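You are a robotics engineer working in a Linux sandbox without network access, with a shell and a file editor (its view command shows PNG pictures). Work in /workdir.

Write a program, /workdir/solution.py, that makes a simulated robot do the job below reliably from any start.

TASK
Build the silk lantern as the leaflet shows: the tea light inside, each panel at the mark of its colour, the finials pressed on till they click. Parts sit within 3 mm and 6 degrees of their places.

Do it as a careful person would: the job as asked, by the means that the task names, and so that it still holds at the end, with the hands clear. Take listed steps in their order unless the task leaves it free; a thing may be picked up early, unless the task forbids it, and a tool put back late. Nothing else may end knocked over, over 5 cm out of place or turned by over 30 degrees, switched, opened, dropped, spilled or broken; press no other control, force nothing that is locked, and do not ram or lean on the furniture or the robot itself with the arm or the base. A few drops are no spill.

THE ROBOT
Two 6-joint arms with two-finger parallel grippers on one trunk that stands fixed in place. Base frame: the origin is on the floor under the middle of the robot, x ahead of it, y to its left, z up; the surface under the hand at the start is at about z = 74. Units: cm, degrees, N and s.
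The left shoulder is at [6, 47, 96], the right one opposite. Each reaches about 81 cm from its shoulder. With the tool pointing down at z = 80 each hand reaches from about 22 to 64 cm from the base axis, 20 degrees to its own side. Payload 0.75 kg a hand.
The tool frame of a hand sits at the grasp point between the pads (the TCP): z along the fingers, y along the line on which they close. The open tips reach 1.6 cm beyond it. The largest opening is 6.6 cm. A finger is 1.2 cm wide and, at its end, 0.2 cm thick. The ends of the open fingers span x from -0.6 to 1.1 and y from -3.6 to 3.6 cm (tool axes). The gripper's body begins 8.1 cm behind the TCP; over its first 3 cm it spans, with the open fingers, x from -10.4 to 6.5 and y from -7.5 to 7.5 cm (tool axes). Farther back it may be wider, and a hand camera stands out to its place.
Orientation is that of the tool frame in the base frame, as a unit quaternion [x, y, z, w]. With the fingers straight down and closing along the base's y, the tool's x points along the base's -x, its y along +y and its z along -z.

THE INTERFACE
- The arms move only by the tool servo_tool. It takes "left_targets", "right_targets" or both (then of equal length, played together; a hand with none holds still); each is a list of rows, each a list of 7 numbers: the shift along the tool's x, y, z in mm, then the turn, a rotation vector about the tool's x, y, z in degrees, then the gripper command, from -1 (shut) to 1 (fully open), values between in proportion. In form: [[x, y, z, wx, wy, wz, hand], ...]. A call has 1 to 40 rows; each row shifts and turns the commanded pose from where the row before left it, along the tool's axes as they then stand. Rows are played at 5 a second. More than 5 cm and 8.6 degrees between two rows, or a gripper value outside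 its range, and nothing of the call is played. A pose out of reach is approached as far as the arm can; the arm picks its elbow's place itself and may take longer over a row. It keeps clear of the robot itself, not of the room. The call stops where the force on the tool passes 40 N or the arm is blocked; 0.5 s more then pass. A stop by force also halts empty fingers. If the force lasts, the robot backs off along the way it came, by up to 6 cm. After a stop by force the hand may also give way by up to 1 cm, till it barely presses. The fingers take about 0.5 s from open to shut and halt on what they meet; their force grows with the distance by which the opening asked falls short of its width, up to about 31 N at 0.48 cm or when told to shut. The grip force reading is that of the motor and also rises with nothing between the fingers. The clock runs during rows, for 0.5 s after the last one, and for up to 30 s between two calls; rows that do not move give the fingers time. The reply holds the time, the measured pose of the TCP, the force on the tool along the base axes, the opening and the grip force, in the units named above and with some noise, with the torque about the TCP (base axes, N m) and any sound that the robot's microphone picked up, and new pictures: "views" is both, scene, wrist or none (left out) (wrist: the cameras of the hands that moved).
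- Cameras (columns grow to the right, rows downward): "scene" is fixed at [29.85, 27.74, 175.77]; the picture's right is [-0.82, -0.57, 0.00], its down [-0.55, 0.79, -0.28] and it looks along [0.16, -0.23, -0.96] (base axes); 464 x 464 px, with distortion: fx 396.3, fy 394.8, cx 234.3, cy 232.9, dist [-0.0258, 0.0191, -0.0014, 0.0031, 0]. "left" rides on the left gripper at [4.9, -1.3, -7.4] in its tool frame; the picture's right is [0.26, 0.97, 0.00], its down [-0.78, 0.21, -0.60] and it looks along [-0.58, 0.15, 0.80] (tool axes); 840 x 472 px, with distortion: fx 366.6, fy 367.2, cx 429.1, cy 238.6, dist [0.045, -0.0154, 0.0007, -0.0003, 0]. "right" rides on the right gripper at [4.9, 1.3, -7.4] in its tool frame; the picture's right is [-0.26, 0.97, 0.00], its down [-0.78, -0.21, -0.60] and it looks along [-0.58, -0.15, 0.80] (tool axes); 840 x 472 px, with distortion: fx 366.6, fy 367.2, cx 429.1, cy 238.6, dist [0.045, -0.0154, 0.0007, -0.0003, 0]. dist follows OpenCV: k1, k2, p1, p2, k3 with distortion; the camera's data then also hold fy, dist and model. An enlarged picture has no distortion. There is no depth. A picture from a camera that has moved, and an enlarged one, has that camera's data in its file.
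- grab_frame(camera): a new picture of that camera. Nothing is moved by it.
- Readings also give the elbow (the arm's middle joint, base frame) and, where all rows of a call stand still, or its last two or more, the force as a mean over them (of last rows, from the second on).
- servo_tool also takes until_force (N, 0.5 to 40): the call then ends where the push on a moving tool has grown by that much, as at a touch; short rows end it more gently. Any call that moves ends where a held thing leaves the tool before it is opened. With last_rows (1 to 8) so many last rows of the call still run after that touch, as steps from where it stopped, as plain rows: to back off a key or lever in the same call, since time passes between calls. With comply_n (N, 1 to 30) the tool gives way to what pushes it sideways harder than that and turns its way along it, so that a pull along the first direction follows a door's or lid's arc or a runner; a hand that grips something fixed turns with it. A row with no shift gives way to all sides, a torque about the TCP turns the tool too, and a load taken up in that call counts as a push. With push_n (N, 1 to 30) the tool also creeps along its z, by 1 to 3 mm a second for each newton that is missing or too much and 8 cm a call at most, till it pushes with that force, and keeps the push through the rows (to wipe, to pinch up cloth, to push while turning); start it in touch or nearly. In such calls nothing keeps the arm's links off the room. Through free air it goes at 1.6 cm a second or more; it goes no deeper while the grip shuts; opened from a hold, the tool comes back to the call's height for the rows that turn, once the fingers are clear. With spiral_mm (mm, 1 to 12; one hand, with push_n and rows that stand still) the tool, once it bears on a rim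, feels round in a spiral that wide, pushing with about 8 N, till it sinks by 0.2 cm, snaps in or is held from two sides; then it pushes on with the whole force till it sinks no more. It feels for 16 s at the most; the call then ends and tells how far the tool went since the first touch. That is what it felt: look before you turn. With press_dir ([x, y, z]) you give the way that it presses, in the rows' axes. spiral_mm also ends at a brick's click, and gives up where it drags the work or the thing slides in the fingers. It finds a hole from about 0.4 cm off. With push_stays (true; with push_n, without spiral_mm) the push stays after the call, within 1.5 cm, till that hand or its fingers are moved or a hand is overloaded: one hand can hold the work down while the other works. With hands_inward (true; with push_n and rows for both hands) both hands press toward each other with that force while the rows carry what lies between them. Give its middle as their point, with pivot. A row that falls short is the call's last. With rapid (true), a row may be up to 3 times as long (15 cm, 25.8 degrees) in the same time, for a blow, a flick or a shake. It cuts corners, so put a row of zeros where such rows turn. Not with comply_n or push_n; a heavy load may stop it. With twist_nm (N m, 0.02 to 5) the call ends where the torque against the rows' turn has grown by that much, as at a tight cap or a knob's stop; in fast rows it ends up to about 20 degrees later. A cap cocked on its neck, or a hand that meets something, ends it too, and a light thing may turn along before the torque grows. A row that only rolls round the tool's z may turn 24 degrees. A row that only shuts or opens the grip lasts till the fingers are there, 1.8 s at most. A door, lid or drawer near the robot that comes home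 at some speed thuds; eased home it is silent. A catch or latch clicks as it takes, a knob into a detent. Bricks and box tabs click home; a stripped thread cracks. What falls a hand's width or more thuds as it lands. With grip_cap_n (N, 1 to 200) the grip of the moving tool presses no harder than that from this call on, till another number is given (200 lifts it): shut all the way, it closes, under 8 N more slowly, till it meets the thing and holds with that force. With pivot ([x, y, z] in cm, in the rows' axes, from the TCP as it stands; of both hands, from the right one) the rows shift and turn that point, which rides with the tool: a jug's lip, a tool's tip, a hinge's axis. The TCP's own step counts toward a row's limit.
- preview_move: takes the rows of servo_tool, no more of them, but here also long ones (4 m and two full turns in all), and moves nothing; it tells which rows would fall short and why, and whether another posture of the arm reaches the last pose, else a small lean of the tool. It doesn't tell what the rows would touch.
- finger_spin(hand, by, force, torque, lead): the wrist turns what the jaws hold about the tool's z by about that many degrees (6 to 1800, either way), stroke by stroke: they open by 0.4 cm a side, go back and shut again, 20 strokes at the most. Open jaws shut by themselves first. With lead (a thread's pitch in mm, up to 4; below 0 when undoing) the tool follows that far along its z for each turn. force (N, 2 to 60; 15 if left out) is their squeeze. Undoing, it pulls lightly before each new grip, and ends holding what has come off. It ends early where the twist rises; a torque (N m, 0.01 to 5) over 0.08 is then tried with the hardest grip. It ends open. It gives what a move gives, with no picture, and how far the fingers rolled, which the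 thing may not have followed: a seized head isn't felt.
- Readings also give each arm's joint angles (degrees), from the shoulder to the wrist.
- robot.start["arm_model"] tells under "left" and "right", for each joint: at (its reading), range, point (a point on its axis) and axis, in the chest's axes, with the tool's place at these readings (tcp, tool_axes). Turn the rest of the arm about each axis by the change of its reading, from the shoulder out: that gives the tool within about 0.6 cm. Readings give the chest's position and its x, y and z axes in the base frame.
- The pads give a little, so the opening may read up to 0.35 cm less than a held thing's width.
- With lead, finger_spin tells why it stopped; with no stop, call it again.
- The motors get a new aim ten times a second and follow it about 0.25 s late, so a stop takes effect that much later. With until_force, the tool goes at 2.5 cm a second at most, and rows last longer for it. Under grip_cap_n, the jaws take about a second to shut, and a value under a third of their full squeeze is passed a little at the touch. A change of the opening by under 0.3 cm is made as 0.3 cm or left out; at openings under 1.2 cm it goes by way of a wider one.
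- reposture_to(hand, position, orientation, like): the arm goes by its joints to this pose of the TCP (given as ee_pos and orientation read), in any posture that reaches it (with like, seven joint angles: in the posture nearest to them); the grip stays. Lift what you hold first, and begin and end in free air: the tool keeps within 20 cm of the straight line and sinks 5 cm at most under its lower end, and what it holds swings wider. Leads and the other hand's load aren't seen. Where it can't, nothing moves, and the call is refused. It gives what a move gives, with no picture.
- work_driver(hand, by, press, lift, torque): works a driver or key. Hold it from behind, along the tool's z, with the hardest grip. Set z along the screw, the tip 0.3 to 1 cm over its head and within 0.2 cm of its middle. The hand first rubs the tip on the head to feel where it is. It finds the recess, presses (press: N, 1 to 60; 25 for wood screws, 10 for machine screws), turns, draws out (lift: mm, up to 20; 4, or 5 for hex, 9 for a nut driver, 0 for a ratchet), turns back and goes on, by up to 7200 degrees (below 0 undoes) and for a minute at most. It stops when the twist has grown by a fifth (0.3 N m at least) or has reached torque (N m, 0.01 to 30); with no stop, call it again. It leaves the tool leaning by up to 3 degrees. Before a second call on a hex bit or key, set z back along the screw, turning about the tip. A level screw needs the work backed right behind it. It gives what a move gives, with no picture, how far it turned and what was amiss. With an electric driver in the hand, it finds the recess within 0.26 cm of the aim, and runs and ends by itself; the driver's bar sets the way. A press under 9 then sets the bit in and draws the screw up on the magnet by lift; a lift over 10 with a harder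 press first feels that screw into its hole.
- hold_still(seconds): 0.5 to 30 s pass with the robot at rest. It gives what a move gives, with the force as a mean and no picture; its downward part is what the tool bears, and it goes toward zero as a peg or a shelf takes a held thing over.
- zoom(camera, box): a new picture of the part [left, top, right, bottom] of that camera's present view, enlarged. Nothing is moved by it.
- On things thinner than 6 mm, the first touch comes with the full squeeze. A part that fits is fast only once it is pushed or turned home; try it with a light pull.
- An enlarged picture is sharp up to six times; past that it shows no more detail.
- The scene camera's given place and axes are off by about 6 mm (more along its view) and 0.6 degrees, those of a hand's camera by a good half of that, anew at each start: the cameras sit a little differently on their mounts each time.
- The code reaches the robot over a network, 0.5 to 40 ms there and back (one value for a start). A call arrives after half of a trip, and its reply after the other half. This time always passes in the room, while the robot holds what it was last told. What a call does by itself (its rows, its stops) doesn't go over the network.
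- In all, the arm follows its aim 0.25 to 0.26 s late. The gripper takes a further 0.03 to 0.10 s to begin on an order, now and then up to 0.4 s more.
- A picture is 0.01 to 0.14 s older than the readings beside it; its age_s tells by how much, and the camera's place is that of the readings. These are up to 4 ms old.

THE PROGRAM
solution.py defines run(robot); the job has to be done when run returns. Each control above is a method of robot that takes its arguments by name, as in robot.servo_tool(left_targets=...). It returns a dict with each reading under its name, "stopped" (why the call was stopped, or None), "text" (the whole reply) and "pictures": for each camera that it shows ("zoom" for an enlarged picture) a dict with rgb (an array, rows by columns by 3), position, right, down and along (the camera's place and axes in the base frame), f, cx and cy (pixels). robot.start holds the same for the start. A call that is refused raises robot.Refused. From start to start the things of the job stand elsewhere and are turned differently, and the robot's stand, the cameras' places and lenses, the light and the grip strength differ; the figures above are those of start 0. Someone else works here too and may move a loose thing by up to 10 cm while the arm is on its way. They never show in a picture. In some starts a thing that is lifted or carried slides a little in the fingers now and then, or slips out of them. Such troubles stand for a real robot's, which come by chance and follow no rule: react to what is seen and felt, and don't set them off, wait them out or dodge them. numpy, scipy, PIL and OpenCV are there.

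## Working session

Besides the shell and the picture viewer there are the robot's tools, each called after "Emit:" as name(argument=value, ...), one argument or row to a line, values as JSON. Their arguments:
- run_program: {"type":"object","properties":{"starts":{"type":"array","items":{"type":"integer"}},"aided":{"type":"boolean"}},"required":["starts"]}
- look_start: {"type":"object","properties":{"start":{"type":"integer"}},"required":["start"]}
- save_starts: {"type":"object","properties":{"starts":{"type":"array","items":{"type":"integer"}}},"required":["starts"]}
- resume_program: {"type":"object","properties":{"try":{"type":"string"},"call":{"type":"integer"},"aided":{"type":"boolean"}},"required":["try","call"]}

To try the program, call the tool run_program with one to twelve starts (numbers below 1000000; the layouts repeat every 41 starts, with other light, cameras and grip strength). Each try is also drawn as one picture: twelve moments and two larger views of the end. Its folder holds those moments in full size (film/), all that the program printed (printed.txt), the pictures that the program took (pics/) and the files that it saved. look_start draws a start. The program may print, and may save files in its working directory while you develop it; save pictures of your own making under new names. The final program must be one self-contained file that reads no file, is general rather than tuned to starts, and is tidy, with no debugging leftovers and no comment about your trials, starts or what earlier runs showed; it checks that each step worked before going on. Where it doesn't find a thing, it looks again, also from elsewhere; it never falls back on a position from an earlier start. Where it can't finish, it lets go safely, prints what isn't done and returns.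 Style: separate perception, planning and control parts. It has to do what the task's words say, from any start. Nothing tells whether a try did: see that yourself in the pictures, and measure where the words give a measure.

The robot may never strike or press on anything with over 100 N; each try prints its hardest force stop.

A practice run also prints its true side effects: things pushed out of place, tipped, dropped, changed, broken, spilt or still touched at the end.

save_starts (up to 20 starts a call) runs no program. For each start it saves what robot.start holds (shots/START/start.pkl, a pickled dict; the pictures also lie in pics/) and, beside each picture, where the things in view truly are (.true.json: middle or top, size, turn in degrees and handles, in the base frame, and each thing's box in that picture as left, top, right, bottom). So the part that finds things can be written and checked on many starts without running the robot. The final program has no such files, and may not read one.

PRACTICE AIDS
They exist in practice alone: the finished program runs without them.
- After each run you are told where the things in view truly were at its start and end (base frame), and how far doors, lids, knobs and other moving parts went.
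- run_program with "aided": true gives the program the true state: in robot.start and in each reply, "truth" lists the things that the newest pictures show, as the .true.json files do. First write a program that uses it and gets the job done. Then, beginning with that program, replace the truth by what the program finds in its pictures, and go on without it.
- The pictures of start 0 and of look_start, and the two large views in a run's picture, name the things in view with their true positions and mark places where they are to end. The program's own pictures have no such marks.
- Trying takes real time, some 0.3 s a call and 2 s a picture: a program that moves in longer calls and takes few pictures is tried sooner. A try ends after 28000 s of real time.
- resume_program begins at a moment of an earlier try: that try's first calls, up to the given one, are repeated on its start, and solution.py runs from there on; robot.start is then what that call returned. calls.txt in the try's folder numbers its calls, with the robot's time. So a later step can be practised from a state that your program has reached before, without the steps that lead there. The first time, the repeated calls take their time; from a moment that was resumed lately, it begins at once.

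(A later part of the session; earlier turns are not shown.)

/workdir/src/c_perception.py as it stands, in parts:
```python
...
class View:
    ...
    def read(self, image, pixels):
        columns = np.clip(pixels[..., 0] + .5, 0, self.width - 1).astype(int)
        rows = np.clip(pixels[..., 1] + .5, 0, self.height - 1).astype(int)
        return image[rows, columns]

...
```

```bash
cd /workdir; cat > tmp/k6.py <<'E'
import re,numpy as np
for s in (2,5,6,7,15,24):
    N=open(f'/workdir/runs/028_start{s}/notes.txt').read().split('\n');seq=[];rc=[]
    for l in N:
        w=l.split()
        if len(w)>2 and w[2]=='drift':seq=[];rc=[]
        if len(w)>2 and w[2] in('press','reach'):
            v=np.array(re.findall(r'-?\d+\.?\d*',l[l.index('['):]),float);(seq if w[2]=='press' else rc).append(v)
        if len(w)>2 and w[2]=='PRESSED':
            print(s,w[3][0],w[4][0],'aim(%.1f,%.1f)'%tuple(rc[-1][:2]),'F0 %.0f'%seq[0][5],' '.join('%.0f:%.1f'%(v[5],np.hypot(*v[:2])) for v in seq[1:]))
E
python tmp/k6.py; grep -h TEXT runs/028_start{5,7}/notes.txt | cut -c1-260 | head
```

```text
2 F l aim(-0.0,0.9) F0 10 14:0.8 16:1.2 17:1.2 18:1.2 21:1.3 22:1.3 24:1.5 27:2.1 30:3.3 33:3.3 35:3.5
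2 F l aim(0.3,1.3) F0 11 11:1.0 15:1.4 16:1.2 19:1.2 19:1.2 22:1.1 24:1.2 27:1.4 30:2.2 32:2.2 35:2.0 37:1.9
2 F l aim(-1.5,0.8) F0 13 14:0.6 18:0.6 20:0.6 21:0.5 21:0.6 25:0.8 28:2.1 30:2.4 32:1.5 36:2.3
2 T l aim(-0.3,-0.4) F0 6 10:0.6 15:0.7
2 F r aim(-1.4,0.0) F0 10 13:0.5 16:0.5 16:0.6 17:1.1 18:1.2 21:1.3 22:1.3 25:1.2 27:1.4 30:1.3 32:1.4 38:1.7
2 F r aim(0.2,-0.5) F0 9 13:0.3 13:0.9 17:1.3 18:1.3 20:1.2 22:1.2 23:1.2 25:1.1 30:1.1 32:1.1 35:1.2 36:1.3
2 F r aim(-0.9,-1.5) F0 12 14:0.3 14:1.0 15:1.1 18:1.5 19:1.1 20:1.3 24:1.3 25:1.3 28:1.4 30:1.4 32:1.3 35:1.4
2 F r aim(-0.6,-0.1) F0 7 9:1.3 11:1.4 16:1.7 19:1.6 21:1.5 21:1.5 25:1.4 28:1.4 31:1.5 34:1.4 37:1.4
2 T r aim(0.3,-2.7) F0 11 12:0.5 14:0.5
5 F l aim(-0.5,0.0) F0 3 13:1.0 15:1.9 18:1.9 22:1.8 26:1.8 31:2.0 32:2.0 37:2.1
5 F l aim(-0.7,0.9) F0 10 13:1.0 20:1.3 22:1.3 26:1.3 28:1.5 34:1.5 36:1.9
5 T l aim(-0.7,1.1) F0 15 16:0.1 16:0.4
5 T l aim(0.4,0.3) F0 11 16:0.8 22:0.5
5 F l aim(0.4,0.2) F0 4 13:1.0 16:1.9 19:1.8 20:1.7 23:1.6 27:2.0 29:2.0 33:2.8 36:3.3
5 T l aim(-0.0,0.5) F0 7 11:0.4 16:1.7 19:1.9 22:2.2 25:2.1 28:3.1 30:3.2 33:3.0
6 F l aim(-0.8,-0.1) F0 3 14:0.6 16:0.9 18:1.1 18:1.1 20:1.0 23:1.1 26:1.3 28:1.3 30:1.9 34:1.9 37:2.0
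6 F l aim(-0.2,0.4) F0 11 13:0.5 16:1.2 17:1.4 19:1.6 21:1.6 23:1.5 25:1.7 29:2.1 32:2.0 34:2.3 38:2.7
6 F l aim(-1.0,0.6) F0 12 14:0.3 16:1.1 17:1.1 19:1.0 21:1.1 23:1.0 25:1.1 29:1.2 31:1.4 36:1.6
6 F r aim(0.2,0.5) F0 2 5:0.6 11:1.5 15:1.9 15:2.4 17:2.5 18:2.1 20:2.0 22:1.9 26:1.8 28:1.8 28:1.8 32:1.8 35:2.2 37:2.0
6 F r aim(-0.5,-0.5) F0 8 12:0.3 11:0.6 13:1.5 16:1.9 17:1.7 18:1.5 20:1.3 22:1.4 24:1.6 27:1.7 30:1.8 31:1.9 32:2.1 35:2.3
6 F r aim(-0.4,-0.9) F0 11 12:0.0 14:0.8 16:1.2 16:1.2 19:1.1 20:1.2 21:1.3 22:1.8 25:1.7 27:1.7 30:2.0 31:1.9 33:2.1 38:2.6
6 F r aim(-0.3,-0.1) F0 2 12:0.6 14:1.3 17:1.7 18:1.6 20:1.5 22:1.5 24:1.6 28:1.6 31:2.0 34:1.9 37:1.9
6 F r aim(0.2,-0.0) F0 11 11:0.6 12:0.8 18:1.8 20:1.7 23:1.8 25:1.8 27:1.7 32:2.0 35:2.1 38:2.2
6 T r aim(-0.4,-0.9) F0 12 14:0.5 15:1.4 19:1.5 21:1.5 22:1.6 25:1.3 26:1.2 31:0.9 33:1.1 31:1.0
7 T l aim(0.4,0.3) F0 2 3:0.5 3:0.4 5:0.5 6:1.2 7:1.2 9:1.1 10:1.1 11:1.6 12:1.8 13:1.6 14:1.6 15:1.4 18:1.4 19:1.4 20:1.6 21:1.6 24:1.9 25:2.0 27:2.3 29:2.5 29:2.6 32:2.5 34:2.7
7 F l aim(-1.0,0.3) F0 4 11:0.2 17:0.4 19:0.5 20:0.7 22:0.8 23:1.1 27:1.2 28:1.7 31:1.9 33:2.0 34:2.7 37:3.2
7 F l aim(-1.3,0.3) F0 11 14:0.1 16:0.2 18:0.3 20:0.8 21:0.9 24:1.0 27:1.3 30:1.2 32:1.9 35:1.9 36:2.5
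7 F l aim(-0.2,0.3) F0 11 15:0.3 18:0.3 19:0.9 21:1.0 22:1.3 24:1.4 26:1.4 29:1.6 32:1.6 35:1.9 37:2.0
7 F r aim(-1.1,-0.7) F0 13 14:0.2 16:1.1 17:1.1 20:1.4 21:1.4 23:1.4 26:2.2 25:2.2 30:2.1 31:2.1 35:2.0 37:2.1
7 F r aim(0.1,-0.5) F0 2 6:0.2 7:0.7 11:0.7 11:0.5 12:0.6 14:0.9 16:1.2 17:1.8 19:1.8 21:1.8 22:1.7 26:2.0 28:2.0 30:2.0 33:2.3 35:2.2
7 F r aim(-1.3,-0.4) F0 10 14:0.6 14:1.3 17:1.7 18:1.6 20:1.5 22:1.6 24:1.6 27:1.8 28:1.9 31:2.0 34:1.9 36:2.2
7 F r aim(-0.4,-0.0) F0 9 13:0.2 15:0.2 20:0.6 21:0.9 24:1.0 26:1.2 29:1.2 32:1.9 35:2.0
7 F r aim(-0.3,-0.6) F0 12 14:0.1 18:0.2 19:0.3 20:0.5 23:1.3 26:1.8 30:1.8 32:2.0 36:2.1
7 F r aim(-0.4,-0.7) F0 11 16:0.2 17:0.6 19:0.6 21:1.0 23:1.0 24:1.3 29:1.3 32:1.5 35:1.7
15 T l aim(0.7,-0.4) F0 2 3:0.3 4:0.6 2:0.9 7:1.0 8:1.0 10:1.4 12:1.5 13:1.4
15 T l aim(-0.5,0.5) F0 7 8:0.1
15 T r aim(-0.8,-0.4) F0 2 10:1.1 15:1.8 16:1.8 16:1.6 19:1.4 20:1.4 23:1.4 25:1.4 29:1.4 30:1.4 33:1.4 37:1.3
15 T l aim(-0.1,0.3) F0 2 6:1.2 11:2.3 15:2.3 16:2.0 18:2.1 21:2.1 22:2.2 25:2.2 29:2.2 30:2.1 33:1.2
24 T l aim(-0.4,-0.4) F0 6 10:0.8 15:0.6
24 T l aim(0.0,-0.5) F0 0 0:0.5 3:1.1 5:1.0 6:1.2 8:1.4 8:1.3 10:0.9 11:1.2 11:1.7 12:1.8 15:0.6
839 t1384.8 TEXT heard: snap
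897 t1476.8 TEXT heard: snap
958 t1558.0 TEXT the right tool went since the first touch: [0.05, -0.04, -0.62]
980 t1583.0 TEXT the right tool went since the first touch: [-0.05, -0.23, -0.75] heard: snap
1102 t1737.5 TEXT heard: snap
1070 t1691.7 TEXT heard: snap
1137 t1781.0 TEXT the right tool went since the first touch: [0.06, -0.01, -0.53]
1167 t1813.8 TEXT heard: snap
1425 t2147.9 TEXT heard: snap
```

```bash
cd /workdir; wc -l src/*.py; cat src/h_task.py
```

```text
   162 src/a_geometry.py
   271 src/b_shapes.py
   300 src/c_perception.py
   240 src/d_scene.py
   290 src/e_eyes.py
   416 src/f_planning.py
   204 src/g_control.py
   481 src/h_task.py
  2364 total


# =============================================================================
# Task
# =============================================================================

STEPS = ("base", "light", "post", "panel", "frame", "finial")


class Builder:
    """Does the job. What is to be done next always follows from what is known of the scene."""

    def __init__(self, robot):
        self.scene = Scene(robot.start)
        self.eyes = Eyes(self.scene)
        self.planner = Planner(self.scene, self.eyes)
        self.arms = {limb: Arm(robot, self.scene, limb) for limb in self.scene.limbs.values()}
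        self.views, self.watched_from, self.parked, self.sited = [], [], set(), {}
        for limb, arm in self.arms.items():
            self.eyes.view(limb, robot.start["pictures"][limb.name])
        for arm in self.arms.values():
            arm.synchronise()

    def note(self, *words):
        pass

    # ---- Moving and looking ---------------------------------------------------------------------

    def other(self, limb):
        return next(each for each in self.arms if each is not limb)

    def apart(self, limb, goal):
        """Whether the other hand is well off to its own side of a pose."""
        return (goal - self.other(limb).tool.pose())[1, 3] * limb.kinematics.side > 22

    def go(self, limb, goal, watched=False):
        """Takes a hand to a pose by a clear way, once the other hand is aside."""
        other = self.other(limb)
        if not (watched or self.apart(limb, goal)):
            self.park(other)
        self.parked.discard(limb)
        self.arms[limb].travel(self.planner.route(limb, goal, limb.gap))

    def park(self, limb):
        if limb not in self.parked:
            aside = pose_of((30, 44 * limb.kinematics.side, 102), DOWN)
            self.arms[limb].travel(self.planner.route(limb, aside, limb.gap))
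            self.parked.add(limb)

    def snap(self, limb):
        self.views = [*self.views[-11:], self.eyes.view(limb, self.arms[limb].picture())]
        return self.views[-1]

    def look(self, limbs, *things):
        """Refines the poses of things from new pictures; one that is not there is forgotten."""
        views = [self.snap(limb) for limb in limbs]
        verdicts = [[self.eyes.track(view, thing) for thing in things] for view in views]
        for thing, seen in zip(things, zip(*verdicts)):
            if False in seen and True not in seen and not thing.settled:
                if self.scene.holder(thing):
                    thing.loosen(3 * thing.slack)
                    raise Trouble(f"the {thing.name} has moved in the fingers")
                thing.forget()
                self.views = views
                raise Trouble(f"the {thing.name} is not where it was")

    def free_limbs(self):
        return [limb for limb in self.arms if not self.scene.held(limb)]

    def look_at(self, limb, points, weights):
        """Takes a picture of the weighted points from a new side, and tells how well each was seen."""
        tool = self.planner.viewpoint(limb, points, weights, self.views)[0]
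        self.arms[limb].grip(Gripper.OPEN)
        with suppress(Trouble):
            self.go(limb, tool)
        self.snap(limb)
        return self.planner.sight(limb, tool[None], points)[0]

    def search(self, things, rounds):
        """Looks around until all of these things are found, or for so many rounds."""
        points = table_grid(2., TABLE + 3).reshape(-1, 3)
        prior = np.exp(-((points[:, 0] - 46) / 22) ** 4 - ((points[:, 1] + 2) / 44) ** 4)
        unseen, hunches = np.ones(len(points)), []
        for attempt in range(rounds):
            missing = [thing for thing in things if not thing.known]
            if not missing:
                break
            interest = prior * (1 - .9 * self.eyes.bare_table()[::4, ::4].ravel())
            for hunch in hunches:
                interest += 10 * np.exp(-(norm((points - hunch)[:, :2], axis=1) / 2.5) ** 2) / np.sqrt(unseen + .01)
            for place in [thing.last_seen for thing in missing if thing.last_seen is not None]:
                interest += 10 * np.exp(-(norm((points - place)[:, :2], axis=1) / (8 + 3 * attempt)) ** 2)
            limbs = sorted(self.free_limbs(), key=lambda limb: limb in self.parked)
            for limb in limbs:
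                own = interest / (1 + np.exp(-(points[:, 1] * limb.kinematics.side + 6) / 4))
                if len(limbs) == 1 or own @ unseen > .3 * interest @ unseen:
                    for _ in range(4 if len(missing) > 8 else 2):
                        unseen *= 1 - .65 * self.look_at(limb, points, own * unseen)
            hunches = []
            for shape in dict.fromkeys(thing.shape for thing in missing):
                hunches += self.eyes.find([thing for thing in missing if thing.shape is shape], self.views)
            self.note("search", attempt, [thing.name for thing in things if not thing.known], np.round(hunches))

    def study(self, thing):
        """Finds a small part anew from near by, since from afar it is not plain how it lies."""
        centre, views = thing.centre(), []
        limb = min(self.free_limbs(), key=lambda limb: norm(limb.kinematics.shoulder - centre))
        thing.forget()
        eyes = [centre + 50 * EZ]
        for _ in range(3):
            stand = self.planner.outlook(limb, centre + .8 * np.eye(3), eyes, (17, 20, 24, 29), (45, 58, 71))
            if stand is not None:
                eyes.append((stand @ limb.camera.local)[:3, 3])
                self.arms[limb].grip(Gripper.OPEN)
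                with suppress(Trouble):
                    self.go(limb, stand)
                    views.append(self.snap(limb))
        self.eyes.find([thing], views or self.views, thorough=True)
        thing.studied = thing.known
        self.note("STUDY", thing.name, centre, thing.known, thing.centre(), tilt_of(thing.pose()) / DEG, [(round(float(t.score), 2), round(tilt_of(t.pose) / DEG)) for t in self.eyes.trials[1][:5]], [(t["centre"], t["tilt"]) for t in truth_of(thing.name) if norm(t["centre"][:2] - centre[:2]) < 3][:1])

    # ---- Taking and letting go ------------------------------------------------------------------

    @contextmanager
    def closing_in(self, thing, limb, hold, opening):
        """Brings a hand to a pose at a thing, looking on the way. If the block fails, the hand draws back."""
        arm, planned = self.arms[limb], thing.pose() @ hold
        self.planner.shun(planned)
        arm.grip(opening)
        self.go(limb, backed(planned, HOVER))
        try:
            for rise in (2., .7):
                self.look([limb], thing)
                drift = step_between(planned, thing.pose() @ hold)
                self.note("drift", drift[:3].round(2), (drift[3:] / DEG).round(1))
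                if norm(drift[:3]) > 1.2 or norm(drift[3:]) > 12 * DEG:
                    raise Trouble(f"the {thing.name} lies otherwise than it seemed")
                if not arm.glide(limb.above(thing.pose() @ hold, rise), carry_on=rise < 1):
                    raise Trouble("the hand met something")
            arm.reach(thing.pose() @ hold)
            yield
        except Trouble:
            arm.grip(opening)
            arm.glide(backed(planned, HOVER))
            raise
        self.planner.setbacks.pop()

    def seize(self, thing, leg):
        limb, handling = leg.limb, HANDLING[thing.kind]
        with self.closing_in(thing, limb, leg.variant @ leg.grasp, handling.opening):
            self.arms[limb].grip(0)
            self.note("gap", limb.gap)
            if not -.5 < limb.gap - handling.width < .35:
                thing.loosen(thing.slack)
                raise Trouble(f"the fingers missed the {thing.name}")

    def let_go(self, limb, opening):
        arm = self.arms[limb]
        arm.grip(opening)
        arm.glide(backed(limb.tool.pose(), HOVER), speed=6)
        self.views = []

    def take(self, thing, leg):
        """Lifts a part clear of where it lies. The fingers square it up as they shut."""
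        limb, lift = leg.limb, self.planner.lift(thing)
        self.seize(thing, leg)
        local = inverse(limb.tool.pose()) @ thing.pose() @ leg.variant
        pads = pose_of((Gripper.PAD_MIDDLE, 0, Gripper.TIP - .7))
        squared = inverse(leg.grasp)
        error = step_between(pads, local @ inverse(squared) @ pads)
        self.note("held", np.r_[error[:3] * 10, error[3:] / DEG].round(1))
        local = nudged(pads, error * (1, 0, 1, 0, 1, 0)) @ inverse(pads) @ squared
        offset = (local - pads)[:3, 3]
        thing.put(limb.tool, local, doubt((.1, .03, .1), (1, 2, 1), offset), doubt((.3, .03, .4), (2, 8, 2), offset))
        self.views = []
        self.arms[limb].glide(raised(limb.tool.pose(), lift + .5), speed=3)
        self.check_hold(thing, limb)

    def check_hold(self, thing, limb):
        if limb.gap < max(HANDLING[thing.kind].width - .5, .1):
            thing.forget()
            self.views = []
            raise Trouble(f"the {thing.name} has slipped out of the fingers")

    def slide_base(self, leg, shifts):
        base, limb, arm = self.scene.base, leg.limb, self.arms[leg.limb]
        self.seize(base, leg)
        tool = limb.tool.pose()
        tools = [shifted(tool, shift + EZ * .3) for shift in (shifts[0], *shifts, shifts[-1])]
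        arm.follow(limb.joints_for(np.array([between(a, b, part) for a, b in zip(tools, tools[1:]) for part in (.5, 1)])))
        arm.glide(shifted(tool, shifts[-1]))
        offset = (leg.target - limb.tool.pose())[:3, 3] * (1, 1, 0)
        base.put(None, leg.target, doubt((.5, .5, .02), (.1, .1, 8), offset), base.slack)
        self.let_go(limb, Gripper.OPEN)
        self.look([limb], base)
        self.note("slid", step_between(leg.target, base.pose()))

    def site_base(self, kind):
        """Slides the base to where the arms reach it well in this step, unless it stands there already."""
        base = self.scene.base
        if kind not in self.sited or norm(step_between(self.sited[kind], base.pose()) * (1, 1, 1, 10, 10, 10)) > 2.5:
            jobs = [(thing, seat, 1 if thing.kind == kind else .5) for things in self.to_do()
                    for thing, seat in zip(things, self.seats(things)) if thing.known]
            for _ in range(2):
                plan = self.planner.sliding(jobs)
                if not plan:
                    break
                self.note("slide", plan[0].limb.name, plan[0].target[:2, 3], yaw_of(plan[0].target) / DEG, plan[0].cost)
                self.slide_base(*plan)
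            self.sited = {kind: base.pose()}

    def set_down(self, thing, leg):
        """Puts a held part on the table."""
        limb, arm = leg.limb, self.arms[leg.limb]
        self.go(limb, limb.above(leg.target @ inverse(thing.local), APPROACH + .5))
        self.check_hold(thing, limb)
        self.look([limb], thing)
        arm.hover(thing, leg.target, APPROACH, .8)
        arm.reach(raised(leg.target, .1) @ inverse(thing.local))
        self.note("down", arm.stroke((thing.pose() - leg.target)[2, 3] + .3))
        thing.put(None, nudged(leg.target, step_between(leg.target, thing.pose()) * (1, 1, 0, 0, 0, 1)),
                  doubt((.2, .2, .1), (.2, .2, 3)), doubt((.4, .4, .1), (.2, .2, 5)))
        thing.studied = leg.target[2, 2] > .75
        self.let_go(limb, HANDLING[thing.kind].opening)

    # ---- Putting in -----------------------------------------------------------------------------

    def neighbours(self, thing, seat):
        """The posts between which a panel goes, or the frame onto which a finial goes."""
        near = {"panel": self.scene.posts, "finial": [self.scene.frame]}.get(thing.kind, ())
        return [each for each in near if self.scene.is_seated(each) and norm((each.local - seat)[:2, 3]) < 8]

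    def mouth(self, thing, seat):
        """The pose at which a part first meets the lantern."""
        pose, posts = raised(self.scene.base.pose() @ seat, HANDLING[thing.kind].entry), self.neighbours(thing, seat)
        if len(posts) < 2:
            return pose
        grooves = [carry(inverse(pose) @ post.pose(), [carry(quarter, (.9, 0, POST_HEIGHT * (post.pose()[2, 2] > 0)))
                                                       for quarter in QUARTERS]) for post in posts]
        a, b = (points[norm(points, axis=1).argmin()] for points in grooves)
        return pose @ flat_pose(*(a + b)[:2] / 2, 0, np.arctan((a - b)[1] / (a - b)[0]))

    def watch(self, thing, limbs, seat):
        """Measures a held part against its seat."""
        self.check_hold(thing, limbs[-1])
        self.look(limbs, self.scene.base, *self.neighbours(thing, seat), thing)

    def jostle(self, thing, seat):
        """After a touch, the lantern and the part in the fingers may lie a little otherwise."""
        self.scene.base.loosen(doubt((.08, .08, 0), (0, 0, .5)))
        for neighbour in self.neighbours(thing, seat):
            neighbour.loosen(.05 * neighbour.slack)
        thing.loosen(.05 * thing.slack)

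    def post_watch(self, thing, limb, seat):
        """Sets the free hand where its camera sees a part go in from a new side, if that can be done."""
        watcher, mouth = self.other(limb), self.mouth(thing, seat)
        tools = [raised(mouth, height) @ inverse(thing.local) for height in (0, 5, -HANDLING[thing.kind].entry)]
        rim = thing.shape.point[thing.shape.point[:, 2] < 2.5]
        stand = None if thing.kind == "light" else self.planner.outlook(
            watcher, carry(raised(mouth, 1.), rim[::len(rim) // 20]),
            [(tools[0] @ limb.camera.local)[:3, 3], *self.watched_from[-3:]],
            (19, 24, 30), (25, 38, 50), [(Gripper.boxes(limb.gap), tool) for tool in tools])
        if stand is None:
            self.park(watcher)
            return []
        self.note("watch", stand[:3, 3], stand[:3, 2])
        self.watched_from.append((stand @ watcher.camera.local)[:3, 3])
        if norm(stand - watcher.tool.pose()) > 1e-6:
            self.arms[watcher].grip(Gripper.OPEN)
            self.go(watcher, stand)
        return [watcher]

    def thread(self, thing, limbs, seat, by_feel):
        """One attempt to start a held part on its rods, in its grooves or in its recess."""
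        arm, handling = self.arms[limbs[-1]], HANDLING[thing.kind]
        arm.hover(thing, self.mouth(thing, seat), 1.3)
        self.watch(thing, limbs, seat)
        mouth = self.mouth(thing, seat)
        left = arm.home_in(thing, mouth, handling.play)
        free = arm.limb.force[2]
        for depth in (left + .15, .2, .2, .2, .2):
            arm.stroke(depth)
            error, resisted = step_between(mouth, thing.pose()), arm.limb.force[2] > free + 4.5
            self.note("thread", np.r_[error[:3] * 10, error[3:] / DEG].round(1), arm.limb.force, free)
            if resisted or error[2] < -.28:
                break
        self.jostle(thing, seat)
        depth = min(.9, handling.entry - .1)
        if error[2] < (-.38 if resisted else -.28):
            arm.stroke(max(depth + error[2], .05))
        elif by_feel:
            arm.feel_around()
            self.jostle(thing, seat)
        else:
            return False
        self.watch(thing, limbs, seat)
        error = step_between(self.mouth(thing, seat), thing.pose())
        self.note("entered", np.r_[error[:3] * 10, error[3:] / DEG].round(1), arm.limb.force)
        return error[2] < -.55 * depth and norm(error[:2]) < .3 and norm(error[3:5]) < 3 * DEG

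    def lower(self, thing, limbs, seat):
        """Lowers a started part onto its seat, and tells whether it has got there."""
        arm, entry = self.arms[limbs[-1]], HANDLING[thing.kind].entry
        for _ in range(3):
            goal = raised(self.mouth(thing, seat), -entry)
            height = (thing.pose() - goal)[2, 3]
            for k, rest in enumerate(np.linspace(height, .5, 1 + int((height + .5) / 1.8))[1:]):
                arm.glide(raised(goal, rest) @ inverse(thing.local), speed=3, carry_on=k > 0, until_force=25)
                error = step_between(raised(goal, rest), thing.pose())
                self.note("down", np.r_[error[:3] * 10, error[3:] / DEG].round(1), arm.limb.force)
                if error[2] > .8:
                    break
            free = arm.limb.force[2]
            for _ in range(6):
                height = (thing.pose() - goal)[2, 3]
                if height < -.15 or arm.limb.force[2] > free + 6:
                    break
                arm.stroke(np.clip(height, .2, .5))
            self.jostle(thing, seat)
            self.watch(thing, limbs, seat)
            error = step_between(self.scene.base.pose() @ seat, thing.pose())
            self.note("lowered", np.r_[error[:3] * 10, error[3:] / DEG].round(1), arm.limb.force)
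            if error[2] < (.3 if thing.kind == "finial" else .2):
                return True
        return False

    def insert(self, thing, limbs, seat, by_feel):
        """One attempt to bring a held part onto its seat. If it fails, the part is lifted clear again."""
        arm, seated = self.arms[limbs[-1]], False
        arm.clicked = False
        try:
            seated = self.thread(thing, limbs, seat, by_feel) and self.lower(thing, limbs, seat)
        except Trouble:
            if not arm.clicked:
                raise
        finally:
            if not (seated or arm.clicked):
                depth = (self.mouth(thing, seat) - thing.pose())[2, 3]
                arm.glide(raised(arm.limb.tool.pose(), depth + APPROACH + .5), speed=3)
        return seated or arm.clicked

    def put_in(self, thing, limb, seat):
        """Takes a held part to its seat and lets go of it there."""
        arm, handling = self.arms[limb], HANDLING[thing.kind]
        self.planner.shun(self.scene.base.pose() @ seat @ inverse(thing.local))
        for _ in range(3):
            limbs = [*self.post_watch(thing, limb, seat), limb]
            for height in sorted({max(ROD_TOP + 1 - seat[2, 3] - handling.entry, APPROACH + .5), APPROACH + .5}, reverse=True):
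                self.go(limb, limb.above(self.mouth(thing, seat) @ inverse(thing.local), height), watched=True)
                self.watch(thing, limbs, seat)
            if any(self.insert(thing, limbs, seat, attempt > 0 and thing.kind != "panel") for attempt in range(3)):
                break
        else:
            raise Trouble(f"the {thing.name} does not go in")
        self.planner.setbacks.pop()
        self.watched_from = []
        thing.insertions += 1
        thing.clicked, thing.settled = arm.clicked, arm.clicked or thing.insertions > 2
        self.jostle(thing, seat)
        self.eyes.seat(thing, seat)
        self.let_go(limb, handling.opening)
        self.look(limbs, self.scene.base, *self.neighbours(thing, seat), thing)
        self.note("RESULT", arm.clicked, thing.name, np.array(self.scene.offset(thing, seat)) / (.1, .1, DEG), [(t["centre"], t["yaw"], t["tilt"]) for t in truth_of(thing.name) if norm(t["centre"][:2] - thing.centre()[:2]) < 3][:1])

    def press_home(self, finial):
        """Presses on the top of a finial with the shut finger tips till it clicks."""
        limb, hold = self.planner.pressing(finial)
        arm = self.arms[limb]
        arm.clicked = False
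        with self.closing_in(finial, limb, hold, 0):
            arm.press()
            finial.presses += 1
            finial.clicked, finial.settled = arm.clicked, arm.clicked or finial.settled
            self.jostle(finial, finial.local)
            self.note("PRESSED", arm.clicked, limb.name, tilt_of(hold) / DEG, [t["centre"] for t in truth_of(finial.name) if norm(t["centre"][:2] - finial.centre()[:2]) < 3][:1])
            if not finial.clicked:
                raise Trouble("the finial has not clicked")
        self.let_go(limb, 0)

    # ---- The leaflet ----------------------------------------------------------------------------

    def advance(self, things, seat):
        """Carries one of several like parts to a seat, or to a stop on the way there."""
        scene, plans = self.scene, []
        for thing in [thing for thing in things if thing.parent] or things:
            with suppress(Trouble):
                plans.append((self.planner.carrying(thing, [scene.base.pose() @ seat]), thing))
        if not plans:
            self.sited = {}
            raise Trouble(f"no way to bring a {things[0].name} to its place")
        leg, thing = min(plans, key=lambda plan: plan[0].cost)
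        self.note("PLAN", thing.name, thing.centre(), leg.limb.name, "tilt", np.arcsin(leg.grasp[0, 2]) / -DEG, leg.grasp[:3, 3], leg.goal, leg.cost)
        if not scene.holder(thing):
            self.take(thing, leg)
            leg = self.planner.carrying(thing, [scene.base.pose() @ seat])
        if leg.goal is None:
            self.set_down(thing, leg)
        else:
            self.put_in(thing, leg.limb, inverse(scene.base.pose()) @ leg.target)

    def to_do(self):
        """The parts that are not in place, step by step as the leaflet names them."""
        loose = [thing for thing in self.scene.things if not self.scene.is_seated(thing)
                 or thing.kind == "finial" and not thing.clicked and thing.presses < 3]
        return [step for kind in STEPS[1:] if (step := [thing for thing in loose if thing.kind == kind])]

    def seats(self, things):
        """The seats for some like parts: a panel's is at its mark, and of the others the farthest come first."""
        scene, kind = self.scene, things[0].kind
        if kind != "panel":
            return sorted(scene.free_seats(kind), key=lambda seat: -(scene.base.pose() @ seat)[:2, 3] @ (1, 1))
        colours = self.eyes.mark_colours()
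        return [SEATS[kind][colours.index(panel.name.split()[0])] for panel in things if colours]

    def step(self, things):
        """Does the next bit of a step of the leaflet."""
        scene, kind = self.scene, things[0].kind
        for thing in scene.things:
            thing.settled |= STEPS.index(thing.kind) < STEPS.index(kind) and thing is not scene.base
        holding = [thing for thing in things if scene.holder(thing)]
        self.search([scene.base] + ([] if holding else things), 4)
        if kind == "finial" and scene.base.known and not holding and any(map(scene.is_seated, things)):
            return self.press_home(next(filter(scene.is_seated, things)))
        things = [thing for thing in things if thing.known and not scene.is_seated(thing)]
        if not (scene.base.known and things):
            raise Trouble(f"the {kind if scene.base.known else 'base'} is not to be found")
        if kind == "panel":
            things = [min(things, key=lambda panel: (not panel.parent, panel.centre()[0]))]
        if not self.seats(things):
            self.inspect()
            raise Trouble("the colours of the marks are in doubt")
        if not holding:
            self.site_base(kind)
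            for thing in things:
                if thing.shape.round and not thing.studied:
                    return self.study(thing)
        return self.advance(things, self.seats(things)[0])

    def inspect(self):
        """Looks the lantern over from both sides."""
        scene = self.scene
        points = carry(scene.base.pose(), [seat[:3, 3] for kind in ("panel", "finial") for seat in SEATS[kind]])
        for limb in self.free_limbs():
            self.look_at(limb, points, np.ones(len(points)))
            for thing in (scene.base, *filter(scene.is_seated, scene.things)):
                self.eyes.track(self.views[-1], thing)

    def build(self):
        """Works till all is in place or too much has gone wrong."""
        scene, troubles = self.scene, 0
        with suppress(Trouble):
            self.search([scene.base, scene.frame, *scene.panels.values(), scene.light, *scene.posts, *scene.finials], 4)
        for _ in range(70):
            self.note("CHECKPOINT")
            if not self.to_do() or troubles > 8:
                break
            before = sum(map(len, self.to_do()))
            try:
                self.step(self.to_do()[0])
                if not self.to_do():
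                    self.inspect()
            except Trouble as trouble:
                print(f"Trouble: {trouble}")
                self.note("TROUBLE", trouble)
                troubles += 1
            if sum(map(len, self.to_do())) < before:
                troubles = 0

    def finish(self):
        """Puts down what is still held, takes the hands away and tells what is not done."""
        for limb in self.arms:
            with suppress(Trouble):
                for thing in self.scene.held(limb):
                    self.set_down(thing, self.planner.carrying(thing, self.planner.stops(thing)))
            with suppress(Trouble):
                self.park(limb)
        left = [f"{thing.name} ({'no click heard' if self.scene.is_seated(thing) else 'not in place'})"
                for thing in self.scene.things if thing is not self.scene.base
                and not (self.scene.is_seated(thing) and (thing.clicked or thing.kind != "finial"))]
        print("Not done: " + ", ".join(left) if left else "The lantern is built.")
```

```bash
cd /workdir; cat src/g_control.py
```

```text
# =============================================================================
# Control
# =============================================================================

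class Arm:
    """Moves one arm. Each joint is commanded ahead of its goal by what its friction holds back."""

    # How far the command leads each joint while that moves down and while it moves up.
    LEADS = np.array([[-.18, -2.3, -.6, -.07, -.27, -.1], [.18, 0, .3, .07, .2, .1]]) * DEG
    WAIST_SLACK = .06 * DEG

    def __init__(self, robot, scene, limb):
        self.robot, self.scene, self.limb = robot, scene, limb
        self.leads, self.senses = self.LEADS.copy(), np.zeros(6, int)
        self.opening, self.command = Gripper.OPEN, limb.joints
        self.clicked = self.adrift = False

    def call(self, control, **arguments):
        try:
            reply = control(**arguments)
        except self.robot.Refused as refusal:
            raise Trouble(f"a move was refused: {refusal}") from None
        self.scene.read(reply)
        self.clicked |= any(sound in str(reply.get("heard")) for sound in ("snap", "click"))
        return reply

    def synchronise(self):
        """Makes the robot's commanded pose a known one. Close to the robot's body that has to wait."""
        kinematics, self.command, self.adrift = self.limb.kinematics, self.limb.joints, True
        pose = kinematics.tool(self.command)
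        with suppress(Trouble):
            self.call(self.robot.reposture_to, hand=self.limb.name, position=pose[:3, 3].tolist(),
                      orientation=Rotation.from_matrix(pose[:3, :3]).as_quat().tolist(),
                      like=kinematics.to_readings(self.command).tolist())
            self.adrift = False

    def lead(self, joints):
        lead = self.leads[self.senses, range(6)]
        reach = norm(self.limb.kinematics.wrist(self.limb.kinematics.tool(joints))[:2])
        lead[1] -= (reach - 50) * (.045, .015)[self.senses[1]] * DEG
        return lead

    def play(self, commands, **options):
        """Sends joint commands as rows. The reply to the last call is returned."""
        kinematics, steps = self.limb.kinematics, []
        for before, after in zip([self.command, *commands], commands):
            size = np.abs(step_between(kinematics.tool(before), kinematics.tool(after)))
            count = 1 + int(max(norm(size[:3]) / 4.7, norm(size[3:]) / (8.2 * DEG)))
            steps += list(np.linspace(before, after, count + 1)[1:])
        for first in range(0, len(steps), 40):
            batch = steps[first:first + 40]
            poses = [kinematics.tool(joints) for joints in (self.command, *batch)]
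            moves = [inverse(before) @ after for before, after in zip(poses, poses[1:])]
            rows = [np.r_[10 * move[:3, 3], rotvec(move[:3, :3]) / DEG, 2 * self.opening / Gripper.OPEN - 1]
                    for move in moves]
            reply = self.call(self.robot.servo_tool, **{self.limb.name + "_targets": np.round(rows, 7).tolist()}, **options)
            self.command = batch[-1]
            if (reply["stopped"] or any("out of reach" in name for name in reply)
                    or np.abs(self.command - self.limb.joints).max() > 15 * DEG):
                self.synchronise()
                return {**reply, "stopped": reply["stopped"] or "fell short"}
        return reply

    def follow(self, path, carry_on=False, **options):
        """Takes the joints along a path, one posture a row. False if the move was stopped.

        To carry on is to keep the present lead in every joint that does not turn back.
        """
        before = turning_points = self.limb.joints
        commands, bias = [], carry_on * (self.command - before - self.lead(before))
        for joints in path:
            ahead = (joints - turning_points) * (2 * self.senses - 1)
            reverse = ahead < -.05 * DEG
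            self.senses = np.where(reverse, 1 - self.senses, self.senses)
            turning_points = np.where(reverse | (ahead > 0), joints, turning_points)
            bias = np.where(reverse, 0, bias)
            commands.append(joints + self.lead(joints) + bias)
        if self.play(commands, **options)["stopped"]:
            return False
        error = self.command - self.limb.joints - self.lead(self.limb.joints)
        error = .6 * np.clip(error, -.6 * DEG, .6 * DEG) * ((self.limb.joints - before) * (2 * self.senses - 1) > .15 * DEG)
        self.leads[self.senses, range(6)] += error
        self.leads[1 - self.senses, range(6)] += error / 2
        return True

    @staticmethod
    def eased(seconds):
        """The parts of a move that are done after each row, with a soft start and end."""
        count = max(1, int(np.ceil(5 * seconds)))
        times = np.arange(1, count + 1) / count
        return (times + 3 * times * times * (3 - 2 * times)) / 4

    def travel(self, postures, speed=13.):
        """Goes through joint postures, pausing at each of them."""
        path, here = [], self.limb.joints
        for posture in postures:
            step = step_between(self.limb.tool_at(here), self.limb.tool_at(posture))
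            seconds = .4 + max(norm(step[:3]) / speed, np.abs(posture - here).max() / (30 * DEG))
            path += [here + part * (posture - here) for part in self.eased(seconds)] + [posture]
            here = posture
        if not self.follow(path):
            raise Trouble("the arm met something on its way")
        if self.adrift:
            self.synchronise()

    def glide(self, goal, speed=4., **options):
        """Moves the tool in a straight line. False if the move was stopped."""
        start = self.limb.tool.pose()
        step = step_between(start, goal)
        parts = self.eased(.2 + (norm(step[:3]) + 10 * norm(step[3:])) / speed)
        path = self.limb.joints_for(np.array([nudged(start, part * step) for part in parts]))
        if np.isnan(path).any():
            raise Trouble("out of reach")
        return self.follow(path, **options)

    def shift(self, shift, rows=1, **options):
        """Shifts the command without turning it."""
        kinematics = self.limb.kinematics
        start = kinematics.tool(self.command)
        path = kinematics.solve(np.array([shifted(start, shift * (k + 1) / rows) for k in range(rows)]))
        if np.isnan(path).any():
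            raise Trouble("out of reach")
        return not self.play(path, **options)["stopped"]

    def hover(self, node, goal, *heights):
        """Takes what rides with the tool through some heights over a pose."""
        tool = goal @ inverse(node.pose()) @ self.limb.tool.pose()
        for k, height in enumerate(heights):
            if not self.glide(self.limb.above(tool, height), carry_on=k > 0):
                raise Trouble("the hand met something")

    def home_in(self, node, goal, tolerance):
        """Lowers what rides with the tool to just over a pose, by small shifts that close the gap.

        The elbow's friction turns a shift outward into a drop inward, so the way leads inward only.
        """
        limb, restarts = self.limb, 0
        for _ in range(70):
            outward, sideways, reach = limb.bearings()
            error = step_between(node.pose(), goal)
            out, side, height = error[:3] @ outward, error[:3] @ sideways, -error[2]
            allowed = tolerance * (1 + restarts / 4)
            aligned = np.hypot(out, side) < allowed
            self.note("home", np.r_[out * 10, side * 10, height * 10, error[3:] / DEG].round(1))
            if aligned and -.1 < height < .22:
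                return height
            give = .7 * max((limb.kinematics.wrist(limb.tool.pose())[2]) / reach, 0)
            if height < .08 or out > .8 * allowed + give * (height - .15) or norm(error[3:]) > (1 + restarts / 3) * DEG:
                restarts += 1
                self.hover(node, goal, 2.5, 1.3)
                continue
            descent = np.clip(height - (.12 if aligned else .35) + 2 * min(out, 0), 0, .25)
            slack = max(self.WAIST_SLACK - np.sign(side) * (self.command - limb.joints)[0], 0) * reach
            self.shift(outward * np.clip(.7 * out, -.12, give * descent) - EZ * descent
                       + sideways * (.8 * side + np.sign(side) * slack * (abs(side) > allowed / 2)))
        raise Trouble("the hand does not settle")

    def reach(self, goal):
        """Lowers the tool from just over a pose onto it, or till it touches; it need not hit the pose exactly."""
        least = np.inf
        for _ in range(6):
            error, least = step_between(self.limb.tool.pose(), goal)[:3], min(least, self.limb.force[2])
            self.note("reach", (error * 10).round(1), self.limb.force)
            if error[2] > -.08 or self.limb.force[2] > max(least + 6, 9):
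                return
            outward = self.limb.bearings()[0]
            error -= outward * (max(error @ outward, 0) + .3 * min(error @ outward, 0))
            if not self.shift(error * (.8, .8, .8 if error[2] > -.3 else .55), 2):
                raise Trouble("the hand met something")

    def stroke(self, depth, speed=1., **options):
        """Moves the command straight down, and tells how far the tool has followed."""
        start = self.limb.tool.pose()
        self.shift(-EZ * depth, 1 + int(abs(depth) / speed * 5), **options)
        return (start - self.limb.tool.pose())[2, 3]

    def feel_around(self):
        """Feels in a small spiral for where the held part goes down, under a light push."""
        down = -self.limb.kinematics.tool(self.command)[2, :3]
        if not self.play([self.command] * 3, push_n=8, spiral_mm=5, press_dir=down.tolist())["stopped"]:
            self.synchronise()

    def press(self, most=35.):
        """Pushes straight down till a click is heard or the force is at its limit, and eases off again."""
        start = self.limb.tool.pose()
        for _ in range(24):
            drift = (self.limb.tool.pose() - start)[:3, 3]
            self.note("press", drift * 10, self.limb.force)
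            if (self.clicked or self.limb.force[2] > most or norm(drift) > 1
                    or not self.shift(-drift * (.4, .4, 0) - .3 * EZ, 2)):
                break
        self.glide(self.limb.tool.pose())

    def note(self, *words):
        pass

    def grip(self, opening, **options):
        self.opening = opening
        self.play([self.command] * 2, **options)

    def picture(self):
        return self.play([self.command], views="wrist")["pictures"][self.limb.name]
```

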